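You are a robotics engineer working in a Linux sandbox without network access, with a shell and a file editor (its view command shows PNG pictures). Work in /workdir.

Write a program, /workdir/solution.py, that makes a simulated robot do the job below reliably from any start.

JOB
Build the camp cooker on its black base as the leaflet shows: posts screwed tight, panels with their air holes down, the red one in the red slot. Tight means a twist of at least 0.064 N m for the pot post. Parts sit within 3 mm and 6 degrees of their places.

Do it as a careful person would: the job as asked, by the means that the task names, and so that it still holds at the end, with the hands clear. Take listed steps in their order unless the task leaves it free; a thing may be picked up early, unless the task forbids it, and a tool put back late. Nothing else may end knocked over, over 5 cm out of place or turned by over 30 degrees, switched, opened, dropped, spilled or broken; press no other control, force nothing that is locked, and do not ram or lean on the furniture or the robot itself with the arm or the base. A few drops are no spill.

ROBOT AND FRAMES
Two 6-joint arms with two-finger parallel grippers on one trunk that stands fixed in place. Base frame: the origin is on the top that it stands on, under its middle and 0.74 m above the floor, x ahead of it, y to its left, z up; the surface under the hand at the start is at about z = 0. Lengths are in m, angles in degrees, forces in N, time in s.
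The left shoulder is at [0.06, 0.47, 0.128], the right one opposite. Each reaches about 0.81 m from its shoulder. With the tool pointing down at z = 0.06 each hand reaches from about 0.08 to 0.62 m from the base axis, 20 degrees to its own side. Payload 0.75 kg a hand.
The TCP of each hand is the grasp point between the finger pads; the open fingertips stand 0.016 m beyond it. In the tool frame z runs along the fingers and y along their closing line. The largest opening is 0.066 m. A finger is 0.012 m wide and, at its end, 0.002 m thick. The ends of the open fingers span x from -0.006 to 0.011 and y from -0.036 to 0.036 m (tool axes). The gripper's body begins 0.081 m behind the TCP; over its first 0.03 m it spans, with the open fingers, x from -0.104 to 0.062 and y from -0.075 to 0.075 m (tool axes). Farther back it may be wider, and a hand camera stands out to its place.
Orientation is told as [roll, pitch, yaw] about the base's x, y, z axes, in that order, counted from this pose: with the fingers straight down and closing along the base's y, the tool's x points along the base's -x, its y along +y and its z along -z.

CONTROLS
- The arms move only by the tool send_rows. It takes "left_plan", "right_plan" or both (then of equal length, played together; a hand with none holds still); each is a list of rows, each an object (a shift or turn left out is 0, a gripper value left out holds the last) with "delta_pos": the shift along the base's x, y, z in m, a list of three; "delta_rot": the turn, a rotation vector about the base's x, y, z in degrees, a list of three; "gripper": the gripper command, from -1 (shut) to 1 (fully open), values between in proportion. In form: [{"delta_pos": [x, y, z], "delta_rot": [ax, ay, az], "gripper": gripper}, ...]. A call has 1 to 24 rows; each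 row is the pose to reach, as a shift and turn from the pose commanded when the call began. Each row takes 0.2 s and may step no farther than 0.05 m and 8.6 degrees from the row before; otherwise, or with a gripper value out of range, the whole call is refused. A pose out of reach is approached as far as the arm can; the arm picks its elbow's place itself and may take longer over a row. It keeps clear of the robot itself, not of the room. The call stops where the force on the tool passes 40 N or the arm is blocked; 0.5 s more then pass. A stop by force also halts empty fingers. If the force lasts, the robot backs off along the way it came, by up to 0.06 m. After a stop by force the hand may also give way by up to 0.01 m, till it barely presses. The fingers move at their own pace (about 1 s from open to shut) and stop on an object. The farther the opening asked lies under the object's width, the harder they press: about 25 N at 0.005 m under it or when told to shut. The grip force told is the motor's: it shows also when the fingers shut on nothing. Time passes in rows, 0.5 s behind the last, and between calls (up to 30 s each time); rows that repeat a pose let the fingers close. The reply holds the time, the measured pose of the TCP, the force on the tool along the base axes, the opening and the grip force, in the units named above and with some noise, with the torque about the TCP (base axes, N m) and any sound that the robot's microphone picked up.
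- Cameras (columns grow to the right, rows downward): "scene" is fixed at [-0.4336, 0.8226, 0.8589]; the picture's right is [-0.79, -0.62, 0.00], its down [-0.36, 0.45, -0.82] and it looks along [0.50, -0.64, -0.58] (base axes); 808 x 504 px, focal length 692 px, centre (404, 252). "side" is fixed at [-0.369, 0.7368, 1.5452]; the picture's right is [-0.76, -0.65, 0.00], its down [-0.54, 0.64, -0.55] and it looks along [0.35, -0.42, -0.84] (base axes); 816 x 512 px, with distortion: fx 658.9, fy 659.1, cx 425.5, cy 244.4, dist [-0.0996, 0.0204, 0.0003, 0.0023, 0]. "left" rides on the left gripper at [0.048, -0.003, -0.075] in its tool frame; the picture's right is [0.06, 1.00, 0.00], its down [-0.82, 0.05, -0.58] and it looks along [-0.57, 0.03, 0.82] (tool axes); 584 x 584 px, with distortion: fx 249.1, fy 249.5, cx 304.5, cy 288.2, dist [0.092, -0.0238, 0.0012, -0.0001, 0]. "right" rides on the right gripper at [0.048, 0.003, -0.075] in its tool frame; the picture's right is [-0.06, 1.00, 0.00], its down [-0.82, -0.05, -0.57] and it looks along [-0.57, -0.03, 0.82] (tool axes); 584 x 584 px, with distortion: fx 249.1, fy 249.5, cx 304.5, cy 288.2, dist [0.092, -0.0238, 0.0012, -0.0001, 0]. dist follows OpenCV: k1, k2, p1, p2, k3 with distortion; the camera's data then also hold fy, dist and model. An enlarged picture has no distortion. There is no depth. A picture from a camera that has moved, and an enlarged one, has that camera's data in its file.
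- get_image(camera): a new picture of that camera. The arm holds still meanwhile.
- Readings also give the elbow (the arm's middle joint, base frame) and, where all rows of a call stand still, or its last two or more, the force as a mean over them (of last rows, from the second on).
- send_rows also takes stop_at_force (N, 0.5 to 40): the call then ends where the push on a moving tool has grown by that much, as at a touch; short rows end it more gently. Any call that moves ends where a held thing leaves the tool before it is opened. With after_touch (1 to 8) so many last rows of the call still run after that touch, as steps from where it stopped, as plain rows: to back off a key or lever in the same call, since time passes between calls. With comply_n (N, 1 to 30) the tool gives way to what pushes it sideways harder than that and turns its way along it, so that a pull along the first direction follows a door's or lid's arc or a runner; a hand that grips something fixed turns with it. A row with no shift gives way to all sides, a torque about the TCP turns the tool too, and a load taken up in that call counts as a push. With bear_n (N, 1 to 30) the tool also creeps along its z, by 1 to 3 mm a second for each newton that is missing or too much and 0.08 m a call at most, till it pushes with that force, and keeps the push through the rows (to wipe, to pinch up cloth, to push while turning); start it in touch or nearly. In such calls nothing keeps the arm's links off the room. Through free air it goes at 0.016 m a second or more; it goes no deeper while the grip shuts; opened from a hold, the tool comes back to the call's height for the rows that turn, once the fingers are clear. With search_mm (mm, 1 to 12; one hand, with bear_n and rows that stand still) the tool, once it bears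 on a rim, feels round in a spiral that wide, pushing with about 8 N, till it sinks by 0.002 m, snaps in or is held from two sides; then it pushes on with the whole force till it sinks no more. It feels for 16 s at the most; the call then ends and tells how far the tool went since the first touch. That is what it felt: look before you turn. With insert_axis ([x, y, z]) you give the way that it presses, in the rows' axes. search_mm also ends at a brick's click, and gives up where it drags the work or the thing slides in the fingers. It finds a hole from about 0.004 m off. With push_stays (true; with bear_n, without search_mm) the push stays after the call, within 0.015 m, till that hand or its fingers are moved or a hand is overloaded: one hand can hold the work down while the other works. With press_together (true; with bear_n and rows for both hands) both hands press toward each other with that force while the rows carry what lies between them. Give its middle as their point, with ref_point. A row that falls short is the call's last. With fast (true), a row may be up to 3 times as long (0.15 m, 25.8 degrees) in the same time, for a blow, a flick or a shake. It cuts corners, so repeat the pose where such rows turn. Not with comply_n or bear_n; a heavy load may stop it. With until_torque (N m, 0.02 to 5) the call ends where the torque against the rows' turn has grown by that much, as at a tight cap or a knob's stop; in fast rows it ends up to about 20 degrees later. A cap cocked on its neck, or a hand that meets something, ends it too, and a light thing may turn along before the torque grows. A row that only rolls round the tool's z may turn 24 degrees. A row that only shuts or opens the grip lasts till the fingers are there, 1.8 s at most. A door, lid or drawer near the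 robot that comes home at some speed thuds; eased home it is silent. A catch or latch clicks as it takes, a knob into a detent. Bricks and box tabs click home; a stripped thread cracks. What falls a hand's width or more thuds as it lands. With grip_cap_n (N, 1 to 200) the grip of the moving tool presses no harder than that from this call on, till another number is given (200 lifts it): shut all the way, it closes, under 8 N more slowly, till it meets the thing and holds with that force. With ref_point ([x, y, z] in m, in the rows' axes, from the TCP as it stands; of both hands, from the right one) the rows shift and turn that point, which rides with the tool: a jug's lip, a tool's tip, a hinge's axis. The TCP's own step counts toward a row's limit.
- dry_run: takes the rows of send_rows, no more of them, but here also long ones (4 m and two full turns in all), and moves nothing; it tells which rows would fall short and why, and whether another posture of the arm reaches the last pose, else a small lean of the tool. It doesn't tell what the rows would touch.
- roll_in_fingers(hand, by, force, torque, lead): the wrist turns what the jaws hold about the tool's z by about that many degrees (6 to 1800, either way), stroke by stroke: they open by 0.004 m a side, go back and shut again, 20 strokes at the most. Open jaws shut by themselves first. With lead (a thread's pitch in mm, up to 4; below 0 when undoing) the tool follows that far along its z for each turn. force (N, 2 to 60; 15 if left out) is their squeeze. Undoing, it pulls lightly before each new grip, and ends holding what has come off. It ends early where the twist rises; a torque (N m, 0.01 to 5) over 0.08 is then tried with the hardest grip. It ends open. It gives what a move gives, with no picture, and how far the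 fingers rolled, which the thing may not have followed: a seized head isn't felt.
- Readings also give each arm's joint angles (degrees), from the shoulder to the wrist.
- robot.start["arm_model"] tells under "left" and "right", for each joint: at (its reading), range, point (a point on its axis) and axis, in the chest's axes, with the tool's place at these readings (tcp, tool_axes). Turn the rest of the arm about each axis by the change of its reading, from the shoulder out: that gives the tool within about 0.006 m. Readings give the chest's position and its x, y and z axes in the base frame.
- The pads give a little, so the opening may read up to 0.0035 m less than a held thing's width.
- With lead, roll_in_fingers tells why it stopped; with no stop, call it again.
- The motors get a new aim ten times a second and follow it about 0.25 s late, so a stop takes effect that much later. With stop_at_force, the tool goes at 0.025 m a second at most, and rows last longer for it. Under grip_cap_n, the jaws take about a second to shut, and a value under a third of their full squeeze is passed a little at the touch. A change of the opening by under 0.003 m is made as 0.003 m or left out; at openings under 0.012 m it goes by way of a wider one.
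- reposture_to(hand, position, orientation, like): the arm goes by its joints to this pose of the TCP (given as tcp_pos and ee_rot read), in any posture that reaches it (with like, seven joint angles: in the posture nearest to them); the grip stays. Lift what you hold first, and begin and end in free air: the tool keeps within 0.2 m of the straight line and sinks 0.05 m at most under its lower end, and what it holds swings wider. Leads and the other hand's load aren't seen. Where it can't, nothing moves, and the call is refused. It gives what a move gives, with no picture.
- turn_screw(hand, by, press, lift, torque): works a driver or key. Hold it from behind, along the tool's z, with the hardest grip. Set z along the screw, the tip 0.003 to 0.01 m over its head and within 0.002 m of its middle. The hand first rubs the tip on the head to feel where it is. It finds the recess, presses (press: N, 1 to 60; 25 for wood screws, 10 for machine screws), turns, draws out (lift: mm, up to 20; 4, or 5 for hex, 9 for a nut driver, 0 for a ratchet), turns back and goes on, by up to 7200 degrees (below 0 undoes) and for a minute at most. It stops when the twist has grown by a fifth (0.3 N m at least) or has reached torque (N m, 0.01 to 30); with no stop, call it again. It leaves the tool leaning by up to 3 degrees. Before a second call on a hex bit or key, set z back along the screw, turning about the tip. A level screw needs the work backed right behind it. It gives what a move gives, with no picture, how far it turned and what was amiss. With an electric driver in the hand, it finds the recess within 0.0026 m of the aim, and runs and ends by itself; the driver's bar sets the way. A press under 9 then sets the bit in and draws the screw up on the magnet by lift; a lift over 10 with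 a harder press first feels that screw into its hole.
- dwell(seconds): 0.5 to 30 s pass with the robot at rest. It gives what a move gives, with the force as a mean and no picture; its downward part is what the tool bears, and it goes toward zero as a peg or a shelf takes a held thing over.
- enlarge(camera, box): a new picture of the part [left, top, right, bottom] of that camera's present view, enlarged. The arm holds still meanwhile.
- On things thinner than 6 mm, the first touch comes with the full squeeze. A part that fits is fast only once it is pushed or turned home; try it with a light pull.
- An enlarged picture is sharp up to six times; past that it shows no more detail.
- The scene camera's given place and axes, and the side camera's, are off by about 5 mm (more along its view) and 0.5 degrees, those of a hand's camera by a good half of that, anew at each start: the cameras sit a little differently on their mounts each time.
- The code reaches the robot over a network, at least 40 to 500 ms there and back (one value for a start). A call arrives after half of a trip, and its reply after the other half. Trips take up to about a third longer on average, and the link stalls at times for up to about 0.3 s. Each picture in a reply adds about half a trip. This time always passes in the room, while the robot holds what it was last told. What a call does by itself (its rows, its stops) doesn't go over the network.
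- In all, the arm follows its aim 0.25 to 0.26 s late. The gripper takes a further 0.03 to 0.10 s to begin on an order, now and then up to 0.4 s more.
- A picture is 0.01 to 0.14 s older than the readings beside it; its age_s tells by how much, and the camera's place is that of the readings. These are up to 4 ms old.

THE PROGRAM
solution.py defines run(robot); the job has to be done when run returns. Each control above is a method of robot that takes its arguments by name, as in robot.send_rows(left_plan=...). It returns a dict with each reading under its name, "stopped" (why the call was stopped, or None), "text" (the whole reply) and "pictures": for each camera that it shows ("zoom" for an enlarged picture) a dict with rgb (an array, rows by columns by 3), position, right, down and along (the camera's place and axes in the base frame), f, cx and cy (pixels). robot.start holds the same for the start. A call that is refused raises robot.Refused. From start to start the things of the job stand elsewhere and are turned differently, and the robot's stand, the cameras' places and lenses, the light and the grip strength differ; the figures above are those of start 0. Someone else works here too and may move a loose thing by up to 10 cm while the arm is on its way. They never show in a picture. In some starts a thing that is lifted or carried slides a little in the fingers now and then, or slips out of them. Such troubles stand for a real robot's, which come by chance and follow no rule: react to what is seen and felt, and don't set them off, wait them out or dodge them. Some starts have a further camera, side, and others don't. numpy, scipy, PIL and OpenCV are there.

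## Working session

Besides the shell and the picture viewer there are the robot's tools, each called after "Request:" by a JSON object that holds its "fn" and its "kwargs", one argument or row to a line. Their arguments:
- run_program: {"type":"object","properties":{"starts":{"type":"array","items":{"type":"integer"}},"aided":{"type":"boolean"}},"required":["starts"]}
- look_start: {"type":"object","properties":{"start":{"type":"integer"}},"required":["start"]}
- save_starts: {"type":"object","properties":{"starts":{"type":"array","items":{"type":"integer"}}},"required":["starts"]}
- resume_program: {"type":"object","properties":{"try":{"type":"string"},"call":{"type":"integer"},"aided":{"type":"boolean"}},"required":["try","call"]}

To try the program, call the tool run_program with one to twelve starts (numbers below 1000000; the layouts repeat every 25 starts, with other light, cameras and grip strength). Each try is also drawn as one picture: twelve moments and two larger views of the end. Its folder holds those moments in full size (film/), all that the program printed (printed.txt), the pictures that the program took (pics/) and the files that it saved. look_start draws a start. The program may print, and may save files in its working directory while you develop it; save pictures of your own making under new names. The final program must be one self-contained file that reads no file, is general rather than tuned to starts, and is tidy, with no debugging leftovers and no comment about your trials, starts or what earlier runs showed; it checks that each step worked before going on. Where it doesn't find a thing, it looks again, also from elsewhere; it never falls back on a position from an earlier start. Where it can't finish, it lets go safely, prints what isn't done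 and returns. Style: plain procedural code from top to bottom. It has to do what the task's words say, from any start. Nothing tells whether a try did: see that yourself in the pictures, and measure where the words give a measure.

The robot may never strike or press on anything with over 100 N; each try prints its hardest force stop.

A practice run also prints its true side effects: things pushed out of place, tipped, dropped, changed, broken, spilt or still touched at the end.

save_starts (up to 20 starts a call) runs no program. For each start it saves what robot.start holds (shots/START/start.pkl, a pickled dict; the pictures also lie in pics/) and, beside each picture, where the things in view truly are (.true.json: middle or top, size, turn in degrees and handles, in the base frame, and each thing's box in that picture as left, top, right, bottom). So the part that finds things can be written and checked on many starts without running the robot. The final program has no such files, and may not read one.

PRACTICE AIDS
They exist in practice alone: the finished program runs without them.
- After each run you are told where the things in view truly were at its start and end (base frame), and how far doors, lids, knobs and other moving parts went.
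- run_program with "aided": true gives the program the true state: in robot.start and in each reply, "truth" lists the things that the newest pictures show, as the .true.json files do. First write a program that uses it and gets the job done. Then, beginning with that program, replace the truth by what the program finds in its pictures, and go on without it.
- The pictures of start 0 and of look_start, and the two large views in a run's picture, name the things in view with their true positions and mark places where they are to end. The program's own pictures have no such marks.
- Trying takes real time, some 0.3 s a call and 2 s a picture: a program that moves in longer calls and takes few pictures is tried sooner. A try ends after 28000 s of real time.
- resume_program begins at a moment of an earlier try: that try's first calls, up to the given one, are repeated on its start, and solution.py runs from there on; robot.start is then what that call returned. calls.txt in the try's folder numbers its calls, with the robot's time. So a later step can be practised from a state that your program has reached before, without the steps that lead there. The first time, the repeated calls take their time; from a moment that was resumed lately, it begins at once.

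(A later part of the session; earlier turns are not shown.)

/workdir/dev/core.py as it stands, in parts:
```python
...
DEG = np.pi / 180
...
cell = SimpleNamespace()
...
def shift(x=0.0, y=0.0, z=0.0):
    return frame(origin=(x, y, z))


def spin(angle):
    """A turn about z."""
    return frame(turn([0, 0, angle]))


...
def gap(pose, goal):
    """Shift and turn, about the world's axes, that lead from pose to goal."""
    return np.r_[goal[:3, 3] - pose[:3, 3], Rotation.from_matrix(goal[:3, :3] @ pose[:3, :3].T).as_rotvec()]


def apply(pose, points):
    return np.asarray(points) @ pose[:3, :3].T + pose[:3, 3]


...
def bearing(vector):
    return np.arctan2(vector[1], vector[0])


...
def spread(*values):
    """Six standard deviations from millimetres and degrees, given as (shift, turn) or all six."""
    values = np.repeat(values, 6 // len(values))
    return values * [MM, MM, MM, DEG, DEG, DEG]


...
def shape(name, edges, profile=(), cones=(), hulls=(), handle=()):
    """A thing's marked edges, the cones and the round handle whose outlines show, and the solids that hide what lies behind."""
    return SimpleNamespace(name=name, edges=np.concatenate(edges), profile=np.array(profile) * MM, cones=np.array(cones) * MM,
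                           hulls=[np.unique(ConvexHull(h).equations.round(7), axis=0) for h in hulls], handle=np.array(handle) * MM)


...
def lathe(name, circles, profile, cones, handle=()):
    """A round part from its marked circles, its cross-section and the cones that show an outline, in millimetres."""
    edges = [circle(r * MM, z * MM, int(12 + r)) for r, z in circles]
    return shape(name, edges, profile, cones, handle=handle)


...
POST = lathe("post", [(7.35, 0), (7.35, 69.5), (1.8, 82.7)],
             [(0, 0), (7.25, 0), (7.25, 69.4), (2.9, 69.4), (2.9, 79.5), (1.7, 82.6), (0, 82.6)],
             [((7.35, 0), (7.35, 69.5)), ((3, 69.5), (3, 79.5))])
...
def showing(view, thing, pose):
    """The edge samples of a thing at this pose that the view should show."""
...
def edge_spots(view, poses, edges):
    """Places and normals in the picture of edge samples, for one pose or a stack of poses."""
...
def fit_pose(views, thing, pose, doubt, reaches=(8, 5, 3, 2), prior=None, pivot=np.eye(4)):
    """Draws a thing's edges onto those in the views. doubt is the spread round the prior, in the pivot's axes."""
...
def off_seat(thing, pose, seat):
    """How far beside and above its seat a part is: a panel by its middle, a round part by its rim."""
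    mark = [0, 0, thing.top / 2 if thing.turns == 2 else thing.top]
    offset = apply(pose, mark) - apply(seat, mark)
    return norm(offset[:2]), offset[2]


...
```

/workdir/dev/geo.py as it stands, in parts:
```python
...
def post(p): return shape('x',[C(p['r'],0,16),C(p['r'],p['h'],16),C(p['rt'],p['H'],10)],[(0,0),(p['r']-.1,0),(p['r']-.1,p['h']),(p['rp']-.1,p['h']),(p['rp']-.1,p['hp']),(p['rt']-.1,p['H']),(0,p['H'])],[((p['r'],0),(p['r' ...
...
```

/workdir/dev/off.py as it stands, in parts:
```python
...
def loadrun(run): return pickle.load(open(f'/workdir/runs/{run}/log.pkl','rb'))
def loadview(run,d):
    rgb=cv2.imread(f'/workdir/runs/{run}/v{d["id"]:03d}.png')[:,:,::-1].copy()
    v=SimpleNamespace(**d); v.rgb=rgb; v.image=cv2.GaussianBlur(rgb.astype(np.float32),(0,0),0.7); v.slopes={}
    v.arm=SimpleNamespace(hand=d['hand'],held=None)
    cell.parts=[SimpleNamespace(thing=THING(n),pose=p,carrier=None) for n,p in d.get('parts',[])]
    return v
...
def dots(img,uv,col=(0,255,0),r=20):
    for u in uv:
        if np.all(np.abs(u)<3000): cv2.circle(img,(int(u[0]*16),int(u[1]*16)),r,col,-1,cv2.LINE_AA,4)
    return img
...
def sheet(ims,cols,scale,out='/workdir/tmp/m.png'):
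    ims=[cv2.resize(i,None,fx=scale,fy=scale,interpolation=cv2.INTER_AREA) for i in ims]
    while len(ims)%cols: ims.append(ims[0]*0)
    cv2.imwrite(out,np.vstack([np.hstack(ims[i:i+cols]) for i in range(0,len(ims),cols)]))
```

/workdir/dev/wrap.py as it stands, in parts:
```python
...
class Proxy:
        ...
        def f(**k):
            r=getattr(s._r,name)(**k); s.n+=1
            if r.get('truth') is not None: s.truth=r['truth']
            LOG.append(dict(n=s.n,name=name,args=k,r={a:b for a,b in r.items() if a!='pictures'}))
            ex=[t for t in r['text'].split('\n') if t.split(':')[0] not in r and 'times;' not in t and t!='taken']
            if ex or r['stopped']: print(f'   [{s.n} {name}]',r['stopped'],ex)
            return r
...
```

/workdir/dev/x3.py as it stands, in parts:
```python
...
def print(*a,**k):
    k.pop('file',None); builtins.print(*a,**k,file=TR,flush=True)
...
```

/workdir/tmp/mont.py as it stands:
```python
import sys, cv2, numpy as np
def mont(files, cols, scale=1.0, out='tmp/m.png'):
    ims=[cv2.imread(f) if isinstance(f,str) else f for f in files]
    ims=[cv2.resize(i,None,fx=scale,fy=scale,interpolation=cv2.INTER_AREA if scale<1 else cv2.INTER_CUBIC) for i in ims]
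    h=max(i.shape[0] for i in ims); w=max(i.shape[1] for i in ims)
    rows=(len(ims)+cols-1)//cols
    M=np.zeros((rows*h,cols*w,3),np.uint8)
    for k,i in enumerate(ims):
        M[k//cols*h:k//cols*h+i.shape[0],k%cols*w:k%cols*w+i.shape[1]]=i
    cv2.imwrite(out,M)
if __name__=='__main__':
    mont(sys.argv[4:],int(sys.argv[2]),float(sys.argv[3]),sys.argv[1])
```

```bash
cd /workdir && sed -n '/checkpoint 00/,$p' runs/027_start104/trace.txt | cut -c1-190 | grep -v examine | head -120
```

```text
## checkpoint 00 at call 66 clock 118.8
== post at -120 degrees c66 t119
 take post c66 t119 left cost 0.8 at [251.7 153.8 9.7] grip [0.0 0.0 56.0] lean 10
   grip   c67 t151 36 -> 35.9 0.1N
      fit80 c69 v[31] post share 0.81 n 74 at [251.   153.31  10.72] tilt 0.4 d [-0.06  0.12 -0.27  0.22  0.16  0.  ]
   creep  c70 t158 off [-0.2 -0.0 -0.3 -0.1 0.0 0.2] z 76.8 F [-0.2 -0.3 1.1]
   settle c70 t158 off [-0.2 -0.0 -0.3 -0.1 0.0 0.2] z 76.8 F [-0.2 -0.3 1.1]
   grip   c71 t160 0 -> 14.1 33.3N
   creep  c72 t162 off [-1.8 2.2 -1.9 0.1 0.2 -0.5] z 105.2 F [-0.5 0.4 -2.4]
      fit81 c73 v[32] post share 0.89 n 59 at [249.33 155.43  39.18] tilt 0.7 d [ 0.33 -0.1   0.1  -0.12 -0.63  0.06]
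 put c73 t162 [-23.5 -40.7 14.0]
      fit82 c75 v[33] base share 0.98 n 255 at [323.58   4.48   8.78] tilt 0.1 d [-0.05 -0.   -0.03  0.05 -0.03  0.02]
      fit83 c76 v[34] post share 0.82 n 55 at [301.22 -36.92  41.54] tilt 0.8 d [ 0.29 -0.13 -0.84  0.5   0.21  0.  ]
   creep  c77 t169 off [0.9 0.1 2.0 -0.0 -0.1 0.1] z 102.0 F [2.5 -6.1 -0.4]
   settle c78 t170 off [0.7 0.6 -0.1 -0.1 -0.1 0.1] z 99.9 F [2.5 -4.9 -0.6]
   creep  c79 t172 off [0.5 -0.9 5.8 -0.6 -0.2 -0.3] z 92.3 F [1.1 -0.6 0.8]
      fit84 c80 v[35] post share 0.81 n 54 at [300.63 -37.49  25.39] tilt 0.1 d [-0.8   0.54 -0.21  0.71  0.28 -0.04]
   off_seat beside 1.1 above 2.6 tilt 0.1
   creep  c81 t174 off [0.1 0.3 0.5 -0.1 -0.0 -0.4] z 103.7 F [0.2 -0.5 -2.0]
      fit85 c82 v[36] base share 0.99 n 238 at [323.38   4.48   8.8 ] tilt 0.1 d [-0.11  0.17 -0.13  0.04 -0.05  0.35]
      fit86 c83 v[37] post share 0.83 n 55 at [300.17 -35.72  36.96] tilt 0.5 d [ 0.35  0.25  0.29  0.23 -0.4   0.06]
   creep  c84 t176 off [-1.4 -0.5 1.6 -0.2 0.0 -0.0] z 101.7 F [-0.3 -0.4 -1.0]
   settle c86 t178 off [0.1 0.2 1.4 -0.1 -0.1 -0.1] z 101.5 F [-2.3 4.5 -1.6]
   creep  c87 t180 off [1.2 -0.5 3.3 -0.4 -0.1 -0.1] z 89.9 F [-0.9 1.0 6.1]
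      fit87 c88 v[38] post share 0.78 n 52 at [300.78 -36.68  22.99] tilt 0.2 d [-1.05  0.82 -0.1   0.6   0.07 -0.04]
   off_seat beside 0.5 above 0.2 tilt 0.2
 release c88 t180
   creep  c89 t181 off [0.9 -0.3 -0.2 0.1 0.1 0.0] z 90.5 F [-0.6 1.3 -1.4]
   grip   c90 t183 27 -> 27.0 0.0N
   creep  c91 t186 off [-0.3 0.5 0.0 -0.2 0.1 0.2] z 137.5 F [-2.0 2.9 -0.1]
      fit88 c92 v[39] base share 1.00 n 342 at [323.56   4.74   9.06] tilt 0.1 d [ 0.06 -0.23 -0.    0.07 -0.03  0.09]
      fit89 c93 v[40] post share 0.77 n 70 at [300.1  -35.83  25.93] tilt 0.5 d [-0.24  0.43  1.44 -0.19 -0.21  0.  ]
   off_seat beside 1.3 above 2.9 tilt 0.5
 seated False c93 t186
   TRUTH post [-0.5 -0.3 0.5] yaw -88.0 tilt 0 base [0.335, -0.005, 0.02] -90.0 panels []
 take post c93 t186 right cost 0.0 at [300.1 -35.8 25.9] grip [0.0 0.0 56.0] lean 0
   grip   c95 t193 36 -> 35.9 0.0N
      fit90 c97 v[41] post share 0.74 n 70 at [300.1  -36.65  25.82] tilt 0.2 d [ 0.06 -0.18  0.2  -0.08 -0.08 -0.  ]
   creep  c98 t202 off [0.3 -0.4 1.3 -0.2 -0.3 -0.1] z 93.1 F [0.1 0.3 1.2]
   settle c98 t202 off [0.3 -0.4 1.3 -0.2 -0.3 -0.1] z 93.1 F [0.1 0.3 1.2]
   grip   c99 t204 0 -> 14.1 33.3N
   creep  c100 t206 off [0.4 -1.3 -4.7 -0.4 0.5 0.2] z 117.1 F [0.4 0.1 -2.8]
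      fit91 c101 v[42] post share 0.71 n 46 at [301.25 -36.5   47.36] tilt 0.4 d [ 1.17  1.66 -2.43 -0.13 -0.14  0.  ]
 put c101 t206 [-23.5 -40.7 14.0]
      fit92 c103 v[43] base share 0.95 n 242 at [323.6    4.88   9.23] tilt 0.1 d [ 0.01 -0.01  0.07  0.05  0.04  0.08]
      fit93 c104 v[44] post share 0.77 n 53 at [299.98 -34.47  49.76] tilt 0.7 d [-0.52 -0.49  1.81  0.5  -0.28  0.02]
   creep  c105 t210 off [1.0 -0.4 2.3 0.6 -0.3 -0.2] z 104.2 F [0.3 0.4 -0.1]
   settle c106 t211 off [-0.2 -0.5 -1.0 0.2 0.1 -0.2] z 100.9 F [-1.3 -2.8 -1.2]
   creep  c107 t213 off [1.1 3.1 7.9 0.9 -0.5 0.1] z 96.3 F [0.0 -0.7 7.5]
      fit94 c108 v[45] post share 0.66 n 46 at [301.4  -33.33  28.48] tilt 1.4 d [-0.78 -1.24  0.34 -1.96  1.31 -0.  ]
   off_seat beside 4.5 above 5.2 tilt 1.4
   creep  c109 t215 off [-0.5 2.2 -1.2 -0.0 -0.1 0.4] z 103.5 F [2.6 3.7 0.0]
      fit95 c110 v[46] base share 0.94 n 233 at [323.61   5.04   8.97] tilt 0.1 d [-0.03 -0.05 -0.1   0.01  0.08  0.04]
      fit96 c111 v[47] post share 0.65 n 43 at [303.08 -30.77  35.81] tilt 2.5 d [ 2.41  2.51  0.15  1.74 -1.72 -0.01]
   creep  c112 t217 off [0.3 -1.2 -0.7 -0.2 0.1 0.1] z 100.5 F [-2.5 -2.7 -1.2]
   settle c113 t218 off [-0.8 0.6 -0.1 0.1 0.1 0.1] z 101.2 F [-0.9 -2.0 -1.0]
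   creep  c114 t220 off [1.1 2.4 8.5 0.9 -0.5 0.1] z 96.3 F [0.4 2.2 10.5]
      fit97 c115 v[48] post share 0.63 n 42 at [301.35 -34.39  28.64] tilt 1.7 d [-0.79 -1.81  0.12 -2.42  1.25  0.01]
      fit98 c115 v[48] post share 0.64 n 43 at [301.73 -33.96  28.88] tilt 1.2 d [-0.4  -1.38  0.37 -2.01  0.89  0.  ]
   off_seat beside 3.4 above 5.4 tilt 1.1
   creep  c116 t221 off [0.3 -1.4 -2.6 0.0 0.0 -0.1] z 101.7 F [0.5 0.0 -1.8]
      fit99 c117 v[49] base share 0.95 n 220 at [323.85   4.86   8.77] tilt 0.0 d [ 0.01 -0.02 -0.11  0.    0.01  0.03]
      fit100 c118 v[50] post share 0.61 n 41 at [300.31 -39.09  34.08] tilt 2.7 d [-1.38 -2.47  0.33 -2.38  1.32  0.01]
      fit101 c118 v[50] post share 0.51 n 35 at [299.95 -37.55  33.62] tilt 2.2 d [-1.73 -0.93 -0.13 -1.49  1.74  0.02]
   creep  c119 t223 off [0.5 -0.2 2.1 0.1 -0.1 -0.2] z 103.1 F [0.3 3.2 -2.4]
   settle c119 t223 off [0.6 -0.2 2.1 0.1 -0.1 -0.2] z 103.1 F [0.3 3.2 -2.4]
   creep  c120 t225 off [2.5 3.1 8.6 0.7 -0.5 -0.2] z 96.2 F [2.1 1.1 9.9]
      fit102 c121 v[51] post share 0.56 n 38 at [302.39 -36.62  29.04] tilt 3.4 d [-1.51 -3.59  0.7  -3.75  2.06 -0.01]
      fit103 c121 v[51] post share 0.43 n 30 at [303.77 -31.67  28.47] tilt 0.8 d [-0.14  1.36  0.12 -0.4   1.19 -0.  ]
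   off_seat beside 4.1 above 5.7 tilt 0.9
   creep  c122 t227 off [0.4 0.4 -2.1 -0.3 0.1 -0.2] z 101.9 F [1.7 -0.4 -3.1]
      fit104 c123 v[52] base share 0.96 n 223 at [323.49   5.01   9.11] tilt 0.0 d [-0.01 -0.    0.04  0.02 -0.02  0.05]
      fit105 c124 v[53] post share 0.57 n 39 at [299.19 -39.59  35.76] tilt 4.3 d [-2.37 -3.87  1.4  -3.54  2.08  0.03]
      fit106 c124 v[53] post share 0.41 n 28 at [301.34 -33.37  36.82] tilt 1.3 d [-0.22  2.34  2.46  1.52  0.24  0.01]
   creep  c125 t229 off [-0.1 -0.2 2.1 0.1 -0.0 -0.1] z 103.5 F [0.5 2.2 -1.3]
   settle c125 t229 off [-0.1 -0.2 2.1 0.1 -0.0 -0.1] z 103.5 F [0.5 2.2 -1.3]
   creep  c126 t231 off [0.4 3.7 8.1 0.9 -0.6 0.2] z 96.0 F [0.1 0.5 9.8]
      fit107 c127 v[54] post share 0.43 n 30 at [301.28 -30.33  29.4 ] tilt 1.1 d [-0.76  0.24  1.18 -1.07  1.64  0.  ]
      fit108 c127 v[54] post share 0.43 n 30 at [301.2  -30.44  28.91] tilt 1.4 d [-0.84  0.14  0.7  -1.39  1.87  0.  ]
   off_seat beside 5.0 above 5.1 tilt 1.1
   creep  c128 t232 off [-0.7 1.3 -1.3 0.2 -0.2 0.3] z 103.1 F [1.1 0.9 -2.7]
      fit109 c129 v[55] base share 0.94 n 222 at [323.68   4.85   8.86] tilt 0.0 d [-0.02 -0.03 -0.29  0.01  0.03 -0.02]
      fit110 c130 v[56] post share 0.47 n 33 at [300.15 -32.47  37.98] tilt 0.8 d [-1.22  0.52  2.59 -0.02  1.06  0.02]
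      fit111 c130 v[56] post share 0.40 n 28 at [300.76 -31.29  38.44] tilt 1.2 d [-0.6   1.7   3.05  1.06  0.48  0.02]
   creep  c131 t234 off [0.3 0.9 0.4 -0.1 -0.0 -0.1] z 101.6 F [3.0 4.3 -1.1]
   settle c131 t234 off [0.3 0.8 0.4 -0.1 -0.0 -0.1] z 101.6 F [3.0 4.3 -1.1]
   creep  c132 t236 off [1.0 -0.3 3.4 0.1 0.1 -0.2] z 91.1 F [-0.6 -0.6 0.4]
      fit112 c133 v[57] post share 0.50 n 35 at [300.03 -34.72  26.11] tilt 0.9 d [-0.33  1.9   2.83  0.66  0.48  0.02]
      fit113 c133 v[57] post share 0.46 n 32 at [300.11 -34.56  26.15] tilt 1.0 d [-0.25  2.05  2.87  0.79  0.41  0.02]
   off_seat beside 0.2 above 0.1 tilt 0.0
 release c133 t236
   creep  c134 t238 off [-0.5 -1.2 -0.4 -0.1 0.2 -0.0] z 91.4 F [-1.1 -1.0 -1.9]
   grip   c135 t239 27 -> 27.0 0.0N
   creep  c136 t242 off [0.9 -1.6 -0.3 0.1 0.0 -0.0] z 138.8 F [0.2 -0.8 -1.4]
      fit114 c137 v[58] base share 0.99 n 295 at [323.55   4.93   9.24] tilt 0.0 d [ 0.03 -0.12  0.05  0.01  0.03 -0.09]
      fit115 c138 v[59] post share 0.37 n 35 at [295.57 -41.86  19.67] tilt 1.5 d [ 0.38  0.26 -2.59 -0.11 -0.11  0.  ]
the post does not show in its seat
   grip   c139 t245 43 -> 42.9 0.2N
 look_for post c140 t246 [ 0.3  -0.04  0.02]
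   grip   c141 t247 66 -> 65.9 0.1N
      fit116 c145 v[61, 60] post share 0.00 n 0 at [163.86  87.56  15.56] tilt 0.8 d [0. 0. 0. 0. 0. 0.]
      fit117 c145 v[61, 60] post share 0.09 n 9 at [172.71  42.18  -0.19] tilt 14.0 d [ 0.5  -0.53 -0.99  1.39  0.24 -0.32]
      fit118 c145 v[61, 60] post share 0.28 n 52 at [250.79 119.11   2.56] tilt 10.5 d [-1.54  0.44  0.14  0.72  1.43  0.13]
      fit119 c145 v[60, 61] post share 0.29 n 8 at [ 470.14 -107.38    9.6 ] tilt 14.6 d [ 1.42 -0.8   0.21  0.29 -1.12 -0.08]
      fit120 c145 v[61, 60] post share 0.18 n 33 at [329.8  156.86   4.24] tilt 16.6 d [ 1.71  0.4   0.66  0.36 -2.23 -0.47]
      fit121 c145 v[60] post share 0.30 n 28 at [ 318.53 -174.14   10.39] tilt 12.7 d [ 0.65  5.23 -1.23  1.68 -0.59  0.33]
   grip   c147 t262 66 -> 65.9 0.1N
   grip   c156 t276 66 -> 65.9 0.0N
      fit122 c164 v[67, 68, 69] post share 0.36 n 66 at [ 503.05 -188.98   16.72] tilt 12.9 d [ 1.65  0.71 -2.94  1.45  0.18 -0.24]
      fit123 c164 v[64, 65, 66] post share 0.00 n 0 at [480. 498.   9.] tilt 0.0 d [0. 0. 0. 0. 0. 0.]
      fit124 c164 v[64, 65, 66] post share 0.00 n 0 at [500. 514.   9.] tilt 0.0 d [0. 0. 0. 0. 0. 0.]
      fit125 c164 v[63, 64, 67] post share 0.47 n 86 at [509.49  78.14   7.59] tilt 10.4 d [ 0.68 -1.16  0.03 -2.19 -0.81  0.19]
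      fit126 c164 v[69, 68, 62] post share 0.00 n 0 at [ 214.17 -246.7    17.77] tilt 12.4 d [-0.  0. -0.  0.  0.  0.]
      fit127 c164 v[63, 64, 62] post share 0.44 n 88 at [410.14 150.1   11.44] tilt 7.5 d [-1.81 -0.03  0.37 -0.56 -0.48 -0.07]
   grip   c166 t295 66 -> 65.9 0.1N
   grip   c176 t312 66 -> 65.9 0.0N
      fit128 c184 v[72, 71, 73] post share 0.30 n 56 at [512.28 210.77   6.68] tilt 10.0 d [-1.78 -1.68 -0.9   0.16  1.23 -0.22]
      fit129 c184 v[71, 72, 73] post share 0.44 n 81 at [511.39 179.37  14.92] tilt 9.3 d [-0.43 -0.06  1.37  0.6  -0.74  0.13]
      fit130 c184 v[75, 76, 71] post share 0.53 n 97 at [ 520.41 -112.16    9.38] tilt 12.6 d [ 1.93 -1.91 -0.14 -2.06 -1.88  0.2 ]
      fit131 c184 v[73, 72, 74] post share 0.06 n 10 at [215.49 246.68  -6.62] tilt 2.1 d [ 0.35  2.95  0.13  1.74 -1.06  0.04]
```

View /workdir/runs/027_start104/film.png

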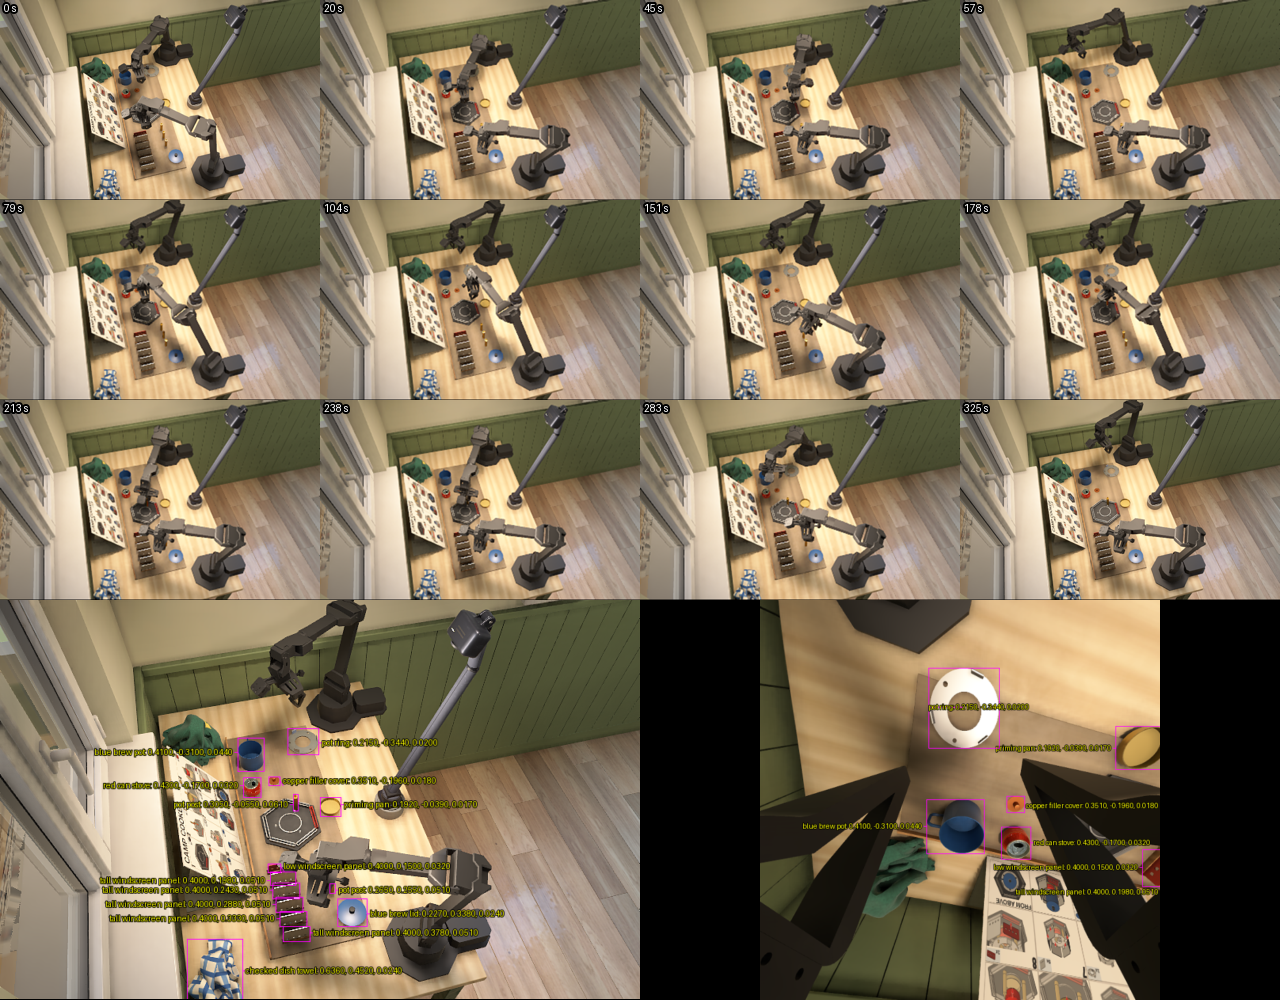

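```bash
cd /workdir && cat dev/fits.py; python3 dev/fits.py runs/027_start104 4 0.55 fit86 fit89 fit90 fit91 fit93 fit94 fit96 fit100 fit105 fit110 fit112 fit115
```

```text
from off import *
# usage: fits.py run cols scale fitnumbers...
run=sys.argv[1]; d=loadrun(run); ims=[]
for n in sys.argv[4:]:
    if n[0]=='v': ims.append(cv2.imread(f'/workdir/runs/{run}/v{int(n[1:]):03d}.png')); continue
    f=[f for f in d['fits'] if f['n']==int(n)][0]; v=loadview(run,f['views'][0]); img=overlay(v,THING(f['thing']),f['pose'])
    cv2.putText(img,f"{n} {f['thing']} {f['share']:.2f}",(5,20),0,0.7,(255,255,0),2); ims.append(img)
sheet([cv2.resize(i,(584,584)) for i in ims],int(sys.argv[2]),float(sys.argv[3]))Traceback (most recent call last):
  File "/workdir/dev/fits.py", line 3, in <module>
    run=sys.argv[1]; d=loadrun(run); ims=[]
                       ~~~~~~~^^^^^
  File "/workdir/dev/off.py", line 9, in loadrun
    def loadrun(run): return pickle.load(open(f'/workdir/runs/{run}/log.pkl','rb'))
                                         ~~~~^^^^^^^^^^^^^^^^^^^^^^^^^^^^^^^^^^^^^
FileNotFoundError: [Errno 2] No such file or directory: '/workdir/runs/runs/027_start104/log.pkl'
```

View /workdir/tmp/m.png

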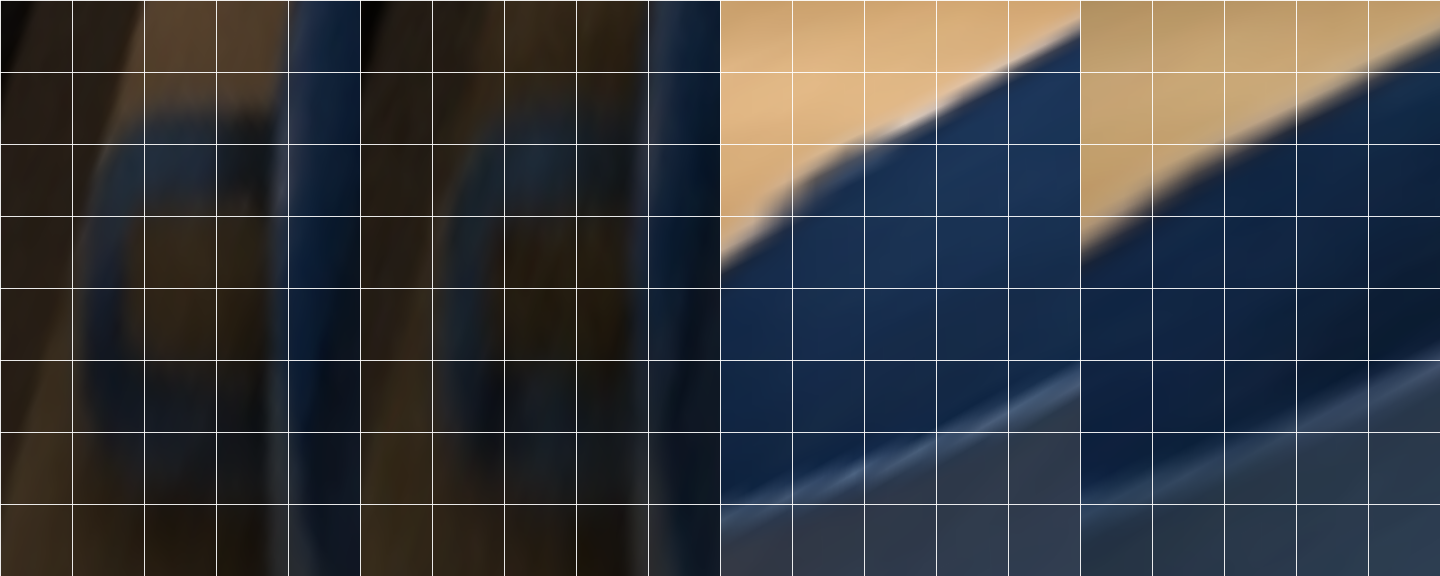

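```bash
cd /workdir && cat dev/off.py; python3 dev/fits.py 027_start104 4 0.62 86 89 90 91 93 94 96 100 105 110 112 115
```

```text
import pickle,sys,numpy as np,cv2
sys.path.insert(0,'/workdir/dev'); sys.path.insert(0,'/workdir/tmp')
import core
from core import *
from mont import mont
np.set_printoptions(precision=2,suppress=True,linewidth=220)
S6=np.array([1e3,1e3,1e3,57.296,57.296,57.296])
cell.parts=[]
def loadrun(run): return pickle.load(open(f'/workdir/runs/{run}/log.pkl','rb'))
def loadview(run,d):
    rgb=cv2.imread(f'/workdir/runs/{run}/v{d["id"]:03d}.png')[:,:,::-1].copy()
    v=SimpleNamespace(**d); v.rgb=rgb; v.image=cv2.GaussianBlur(rgb.astype(np.float32),(0,0),0.7); v.slopes={}
    v.arm=SimpleNamespace(hand=d['hand'],held=None)
    cell.parts=[SimpleNamespace(thing=THING(n),pose=p,carrier=None) for n,p in d.get('parts',[])]
    return v
def THING(n): return [t for t in vars(core).values() if isinstance(t,SimpleNamespace) and getattr(t,'name',0)==n][0]
def dots(img,uv,col=(0,255,0),r=20):
    for u in uv:
        if np.all(np.abs(u)<3000): cv2.circle(img,(int(u[0]*16),int(u[1]*16)),r,col,-1,cv2.LINE_AA,4)
    return img
def overlay(v,thing,pose,img=None,col=(0,255,0)):
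    img=v.rgb[:,:,::-1].copy() if img is None else img; E=showing(v,thing,pose)
    return dots(img,edge_spots(v,pose,E)[0],col) if len(E) else img
def sheet(ims,cols,scale,out='/workdir/tmp/m.png'):
    ims=[cv2.resize(i,None,fx=scale,fy=scale,interpolation=cv2.INTER_AREA) for i in ims]
    while len(ims)%cols: ims.append(ims[0]*0)
    cv2.imwrite(out,np.vstack([np.hstack(ims[i:i+cols]) for i in range(0,len(ims),cols)]))
```

View /workdir/tmp/m.png

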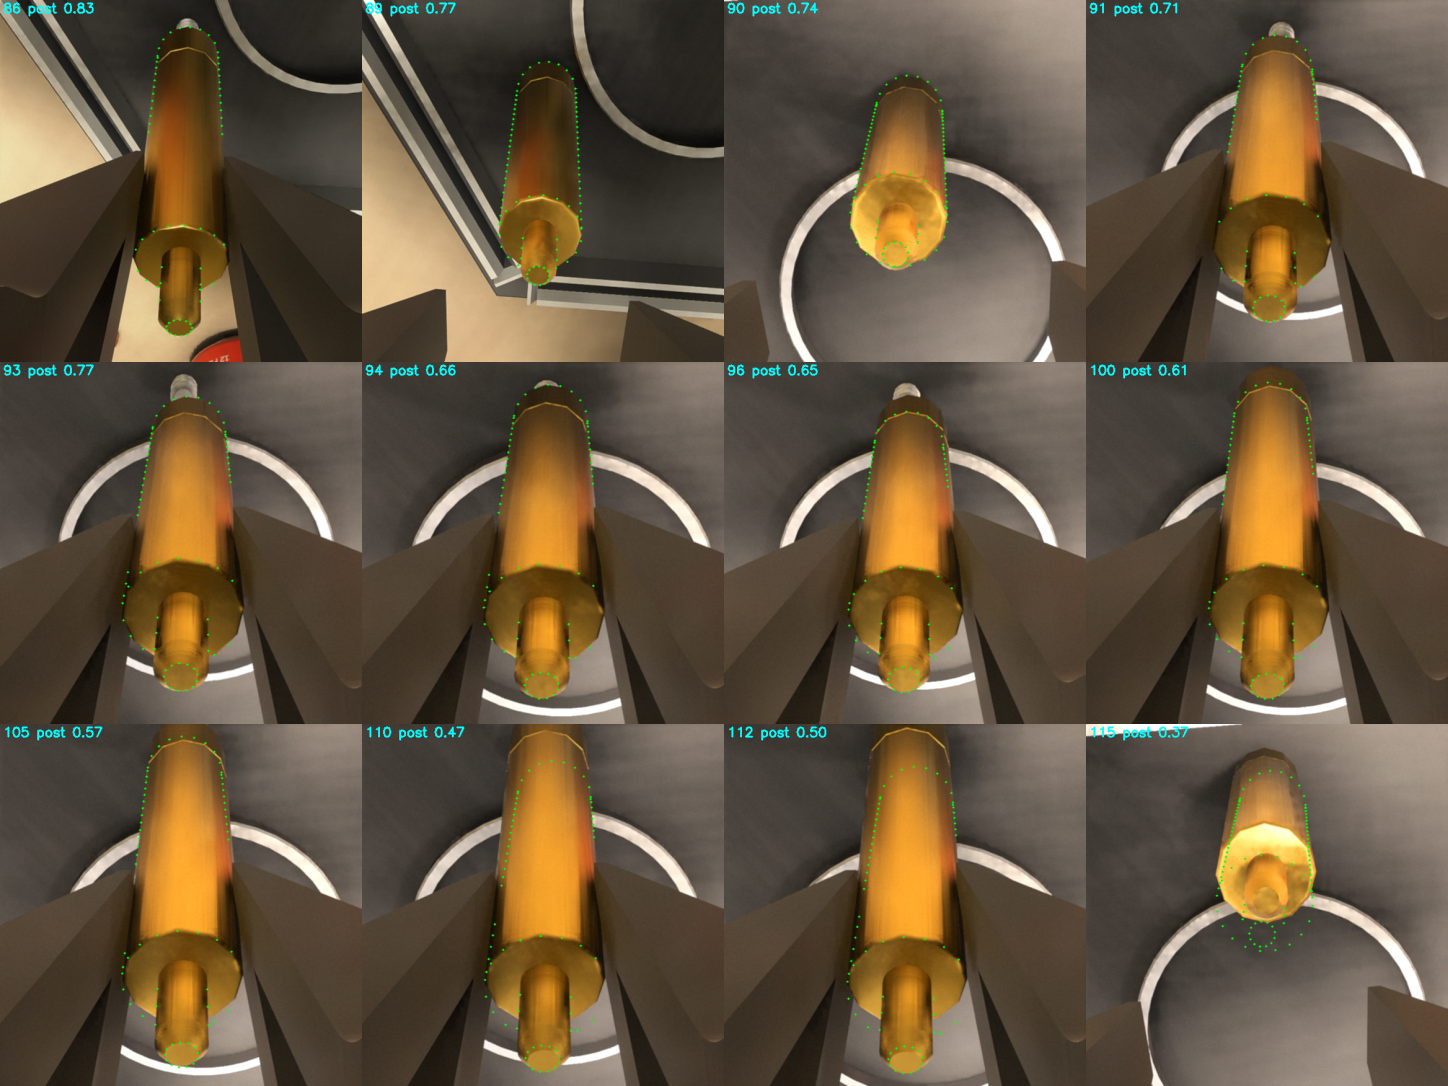

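```bash
cd /workdir && for s in 102 105; do echo "#### $s"; sed -n '/checkpoint 00/,$p' runs/027_start$s/trace.txt | grep -E '^==|take|off_seat|seated|Mz 0.1|Mz -0.1|stopped|STOPPED|TRUTH|^the|^a ' | cut -c1-150; done; grep -l search_mm dev/*.py
```

```text
#### 102
== post at -120 degrees c65 t120
 take post c65 t120 right cost 1.4 at [265.5 101.5 9.6] grip [0.0 0.0 56.0] lean 22
   off_seat beside 0.2 above 0.2 tilt 0.1
   off_seat beside 1.0 above 0.7 tilt 0.1
 seated True c84 t182
   TRUTH post [-0.5 -0.3 0.5] yaw -106.0 tilt 0 base [0.335, -0.055, 0.02] -90.0 panels []
== post at 0 degrees c84 t182
 take post c84 t182 left cost 1.8 at [264.9 156.5 9.8] grip [0.0 0.0 56.0] lean 22
   off_seat beside 3.6 above 5.4 tilt 1.4
   off_seat beside 0.7 above 2.1 tilt 0.5
   off_seat beside 2.0 above 2.0 tilt 0.8
 seated True c111 t224
   TRUTH post [0.0 0.2 0.5] yaw -57.0 tilt 0 base [0.335, -0.054, 0.02] -89.0 panels []
== post at 120 degrees c111 t224
 take post c111 t224 left cost 0.2 at [264.3 211.7 9.7] grip [0.0 0.0 56.0] lean 0
   off_seat beside 3.3 above 5.4 tilt 3.0
   off_seat beside 0.1 above -0.5 tilt 0.5
   off_seat beside 1.2 above 2.7 tilt 0.5
 seated False c135 t261
   TRUTH post [-0.5 0.3 0.5] yaw -105.0 tilt 0 base [0.335, -0.054, 0.02] -90.0 panels []
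 take post c135 t261 right cost 0.0 at [312.3 -5.5 25.9] grip [0.0 0.0 56.0] lean 0
   off_seat beside 2.0 above 5.6 tilt 3.2
   off_seat beside 1.0 above 0.6 tilt 0.5
   off_seat beside 1.3 above 3.1 tilt 0.6
 seated False c165 t304
   TRUTH post [-0.5 0.3 0.5] yaw -107.0 tilt 0 base [0.335, -0.054, 0.02] -90.0 panels []
 take post c165 t304 right cost 0.0 at [311.8 -6.4 26.2] grip [0.0 0.0 56.0] lean 0
   off_seat beside 0.2 above 0.7 tilt 0.1
   off_seat beside 1.6 above 3.1 tilt 0.6
 seated False c184 t329
   TRUTH post [-0.5 0.3 0.5] yaw -107.0 tilt 0 base [0.335, -0.054, 0.02] -90.0 panels []
 take post c184 t329 right cost 0.0 at [311.9 -6.9 26.4] grip [0.0 0.0 56.0] lean 0
   off_seat beside 0.7 above 0.3 tilt 0.4
   off_seat beside 1.0 above 2.1 tilt 0.2
 seated True c204 t356
   TRUTH post [-0.5 0.3 0.5] yaw -108.0 tilt 0 base [0.335, -0.054, 0.02] -90.0 panels []
== tightening the post at -120 degrees c204 t356
   off_seat beside 0.4 above 0.5 tilt 0.3
 seated True c208 t360
   TRUTH post [0.5 -0.3 0.5] yaw -106.0 tilt 0 base [0.335, -0.054, 0.02] -90.0 panels []
   [239 send_rows] stopped in row 12 (right hand): the torque grew by the amount asked; the commanded pose is now the measured one []
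   roll   c239 t436 to 155 at 70 off [-0.5 -0.0 -0.8 0.2 0.0 -0.5] open 13.9 F [1.8 1.5 2.0] Mz -0.16
   off_seat beside 0.6 above 1.0 tilt 0.3
 seated True c250 t452
   TRUTH post [-0.2 0.1 0.5] yaw -120.0 tilt 0 base [0.335, -0.054, 0.02] -89.0 panels []
== tightening the post at 0 degrees c250 t452
   off_seat beside 1.0 above 3.2 tilt 0.5
 seated False c254 t457
   TRUTH post [0.0 0.2 0.5] yaw -57.0 tilt 0 base [0.335, -0.054, 0.02] -89.0 panels []
STOPPED at 4 tightening the post at 0 degrees c254 t457 Trouble('the post does not stand on its stud')
#### 105
== post at -120 degrees c67 t129
 take post c67 t129 left cost 0.8 at [259.2 151.5 9.9] grip [0.0 0.0 56.0] lean 10
   off_seat beside 0.0 above -0.3 tilt 0.2
   off_seat beside 1.5 above 2.7 tilt 0.6
 seated False c89 t193
   TRUTH post [-0.5 -0.3 0.5] yaw -89.0 tilt 0 base [0.335, -0.005, 0.02] -90.0 panels []
 take post c89 t193 right cost 0.0 at [307.8 -37.4 25.6] grip [0.0 0.0 56.0] lean 0
   off_seat beside 4.6 above 4.9 tilt 1.3
   off_seat beside 4.1 above 5.0 tilt 1.1
   off_seat beside 4.7 above 4.8 tilt 2.2
   off_seat beside 6.1 above 5.1 tilt 3.0
   off_seat beside 4.3 above 5.1 tilt 1.9
   off_seat beside 0.2 above 0.5 tilt 0.1
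   off_seat beside 0.6 above -1.0 tilt 0.4
 seated True c145 t269
   TRUTH post [-0.5 -0.3 0.5] yaw -93.0 tilt 0 base [0.335, -0.005, 0.02] -90.0 panels []
== post at 0 degrees c145 t269
 take post c145 t269 left cost 0.8 at [258.1 207.3 9.7] grip [0.0 0.0 56.0] lean 10
   off_seat beside 1.1 above 4.9 tilt 1.2
   off_seat beside 5.4 above 5.5 tilt 1.9
   off_seat beside 0.5 above 0.4 tilt 0.1
   off_seat beside 1.4 above 1.8 tilt 0.5
 seated True c180 t322
   TRUTH post [-0.0 0.0 0.5] yaw -72.0 tilt 0 base [0.335, -0.005, 0.02] -90.0 panels []
== post at 120 degrees c180 t322
 take post c180 t322 left cost 0.0 at [258.0 261.5 9.2] grip [0.0 0.0 56.0] lean 0
   off_seat beside 1.9 above 2.2 tilt 1.6
   off_seat beside 1.0 above 2.8 tilt 0.4
 seated False c200 t356
   TRUTH post [0.5 -0.7 0.5] yaw -104.0 tilt 0 base [0.335, -0.005, 0.02] -90.0 panels []
 take post c200 t356 left cost 0.0 at [307.4 43.2 26.0] grip [0.0 0.0 56.0] lean 0
   off_seat beside 3.2 above 5.1 tilt 1.7
   off_seat beside 0.7 above 5.7 tilt 0.7
   off_seat beside 2.7 above 4.8 tilt 1.1
   off_seat beside 0.1 above 0.2 tilt 0.1
   off_seat beside 0.8 above 1.9 tilt 0.5
 seated True c243 t409
   TRUTH post [-0.5 -0.7 0.5] yaw -104.0 tilt 0 base [0.336, -0.005, 0.02] -90.0 panels []
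== tightening the post at -120 degrees c243 t409
   off_seat beside 0.5 above 0.8 tilt 0.1
 seated True c248 t420
   TRUTH post [-0.5 -0.3 0.5] yaw -93.0 tilt 0 base [0.336, -0.005, 0.02] -90.0 panels []
   [280 send_rows] stopped in row 13 (right hand): the torque grew by the amount asked; the commanded pose is now the measured one []
   roll   c287 t505 to 25 at 25 off [-1.5 -0.6 -1.8 0.5 -0.4 0.0] open 13.9 F [1.9 3.8 -0.4] Mz 0.16
   off_seat beside 1.1 above 3.0 tilt 0.4
 seated False c291 t510
   TRUTH post [0.5 -0.3 0.5] yaw -108.0 tilt 0 base [0.335, -0.005, 0.02] -90.0 panels []
STOPPED at 3 tightening the post at -120 degrees c291 t510 Trouble('the post did not get tight')
dev/e13.py
```

```bash
cd /workdir && cat > tmp/p1.py <<'Q'
import sys; sys.path.insert(0,'/workdir/dev')
from off import *
ims=[]
for run,n,ang,z in (('027_start101',125,0,0.014),('027_start101',113,120,0.014),('027_start101',123,-120,0.010),('027_start104',89,-120,0.014)):
    d=loadrun(run); f=[f for f in d['fits'] if f['n']==n][0]; v=loadview(run,f['views'][0]); base=d['views'][v.id]['base']
    pose=base@spin(ang*DEG)@shift(0.047,0,z)
    img=cv2.resize(v.rgb[:,:,::-1],None,fx=2,fy=2,interpolation=cv2.INTER_CUBIC)
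    E=showing(v,POST,pose); uv=edge_spots(v,pose,E)[0]; dots(img,uv*2+0.5,r=24)
    c=(uv.mean(0)*2).astype(int); x0=max(0,c[0]-180); y0=max(0,c[1]-430)
    crop=np.zeros((860,360,3),np.uint8); s=img[y0:y0+860,x0:x0+360]; crop[:s.shape[0],:s.shape[1]]=s; ims.append(crop)
sheet(ims,4,1)
Q
python3 tmp/p1.py
```

```text
(no output)
```

View /workdir/tmp/m.png

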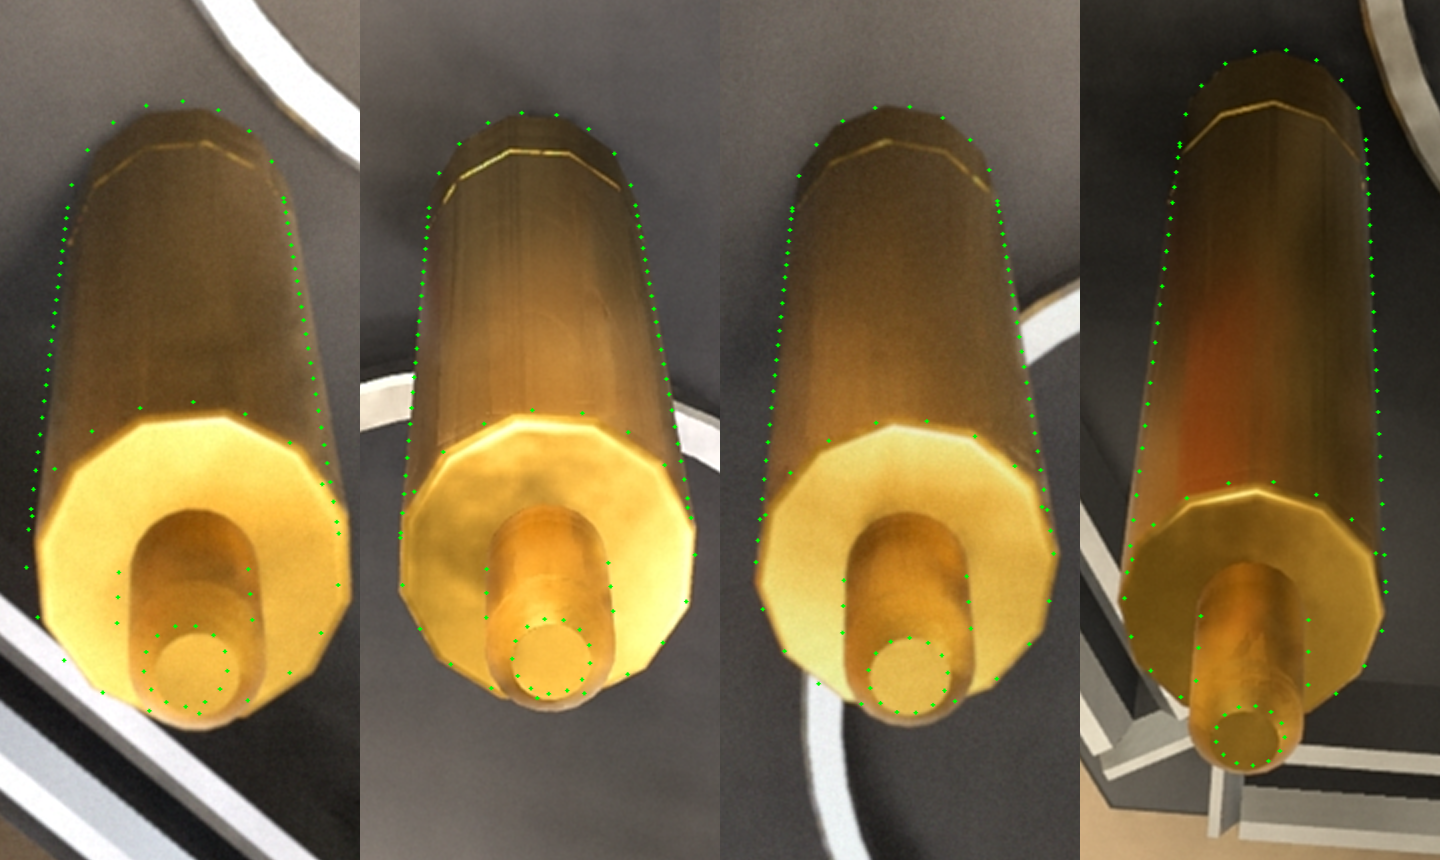

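```bash
cd /workdir && cat > tmp/p2.py <<'Q'
import sys; sys.path.insert(0,'/workdir/dev')
from off import *
import re
cases=[]
for s in (101,102,104,105):
    run=f'027_start{s}'; d=loadrun(run); txt=open(f'/workdir/runs/{run}/trace.txt').read()
    for m in re.finditer(r'fit(\d+) [^\n]*post[^\n]*\n\s+off_seat[^\n]*\n seated',txt):
        f=[f for f in d['fits'] if f['n']==int(m[1])][0]; v=loadview(run,f['views'][0]); base=d['views'][v.id]['base']
        T=[t for t in d['views'][v.id]['truth'] if t['name']=='pot post']
        loc=apply(inv(base),f['pose'][:3,3]); ang=round(bearing(loc)/DEG/120)*120
        B=[t for t in d['views'][v.id]['truth'] if t['name']=='cooker base'][0]
        t=min(T,key=lambda t:norm(np.array(t['centre'][:2])-np.array(B['centre'][:2])-0.047*spin(ang*DEG)[:2,0]))
        z=0.014 if t['centre'][2]>0.063 else 0.010
        pose=base@spin(ang*DEG)@shift(0.047,0,z)
        dist=norm(apply(pose,[0,0,0.045])-v.camera[:3,3]); k=min(1,6000*dist/v.fx)
        n=int(584*k); k=n/584
        rgb=cv2.resize(v.rgb,(n,n),interpolation=cv2.INTER_AREA); v.image=cv2.GaussianBlur(rgb.astype(np.float32),(0,0),0.7)
        v.fx*=k; v.fy*=k; v.cx=(v.cx+.5)*k-.5; v.cy=(v.cy+.5)*k-.5
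        cases.append((v,pose))
cell.parts=[]
print(len(cases))
def model(R,zs,seam,rp,rt,zt,zp=80):
    c=[(R,0),(R,zs),(rt,zt)]+([(R,seam)] if seam else [])
    return lathe('post',c,[(0,0),(R-.1,0),(R-.1,zs-.1),(rp-.1,zs-.1),(rp-.1,zp),(rt-.1,zt-.1),(0,zt-.1)],[((R,0),(R,zs)),((rp,zs),(rp,zp))])
def test(*a):
    M=model(*a); D=[];S=[]
    for v,pose in cases:
        f=fit_pose([v],M,pose,spread(4,4,3,4,4,.01),(4,3,2,2),pivot=shift(z=.07)); D.append(gap(pose@shift(z=.07),f.pose@shift(z=.07))[2]*1e3); S.append(f.share)
    print(a,'dz %.2f sd %.2f'%(np.mean(D),np.std(D)),'share %.2f min %.2f'%(np.mean(S),min(S)))
test(7.35,69.5,0,3,1.8,82.7)
for R in (7.35,7.42,7.5):
  for zs in (69.5,70): test(R,zs,0,3,1.8,83)
for seam in (10,11,12,13,14): test(7.42,70,seam,3,1.8,83)
Q
python3 tmp/p2.py
```

```text
23
(7.35, 69.5, 0, 3, 1.8, 82.7) dz 1.43 sd 1.15 share 0.82 min 0.72
(7.35, 69.5, 0, 3, 1.8, 83) dz 1.45 sd 1.19 share 0.82 min 0.67
(7.35, 70, 0, 3, 1.8, 83) dz 1.17 sd 1.24 share 0.80 min 0.70
(7.42, 69.5, 0, 3, 1.8, 83) dz 0.70 sd 0.93 share 0.83 min 0.68
(7.42, 70, 0, 3, 1.8, 83) dz 0.72 sd 0.98 share 0.81 min 0.69
(7.5, 69.5, 0, 3, 1.8, 83) dz -0.47 sd 0.91 share 0.82 min 0.71
(7.5, 70, 0, 3, 1.8, 83) dz -0.38 sd 0.98 share 0.81 min 0.72
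(7.42, 70, 10, 3, 1.8, 83) dz 0.71 sd 1.10 share 0.80 min 0.68
(7.42, 70, 11, 3, 1.8, 83) dz 0.68 sd 1.04 share 0.82 min 0.71
(7.42, 70, 12, 3, 1.8, 83) dz 0.57 sd 1.02 share 0.81 min 0.69
(7.42, 70, 13, 3, 1.8, 83) dz 0.57 sd 1.00 share 0.79 min 0.68
(7.42, 70, 14, 3, 1.8, 83) dz 0.39 sd 0.81 share 0.78 min 0.68
```

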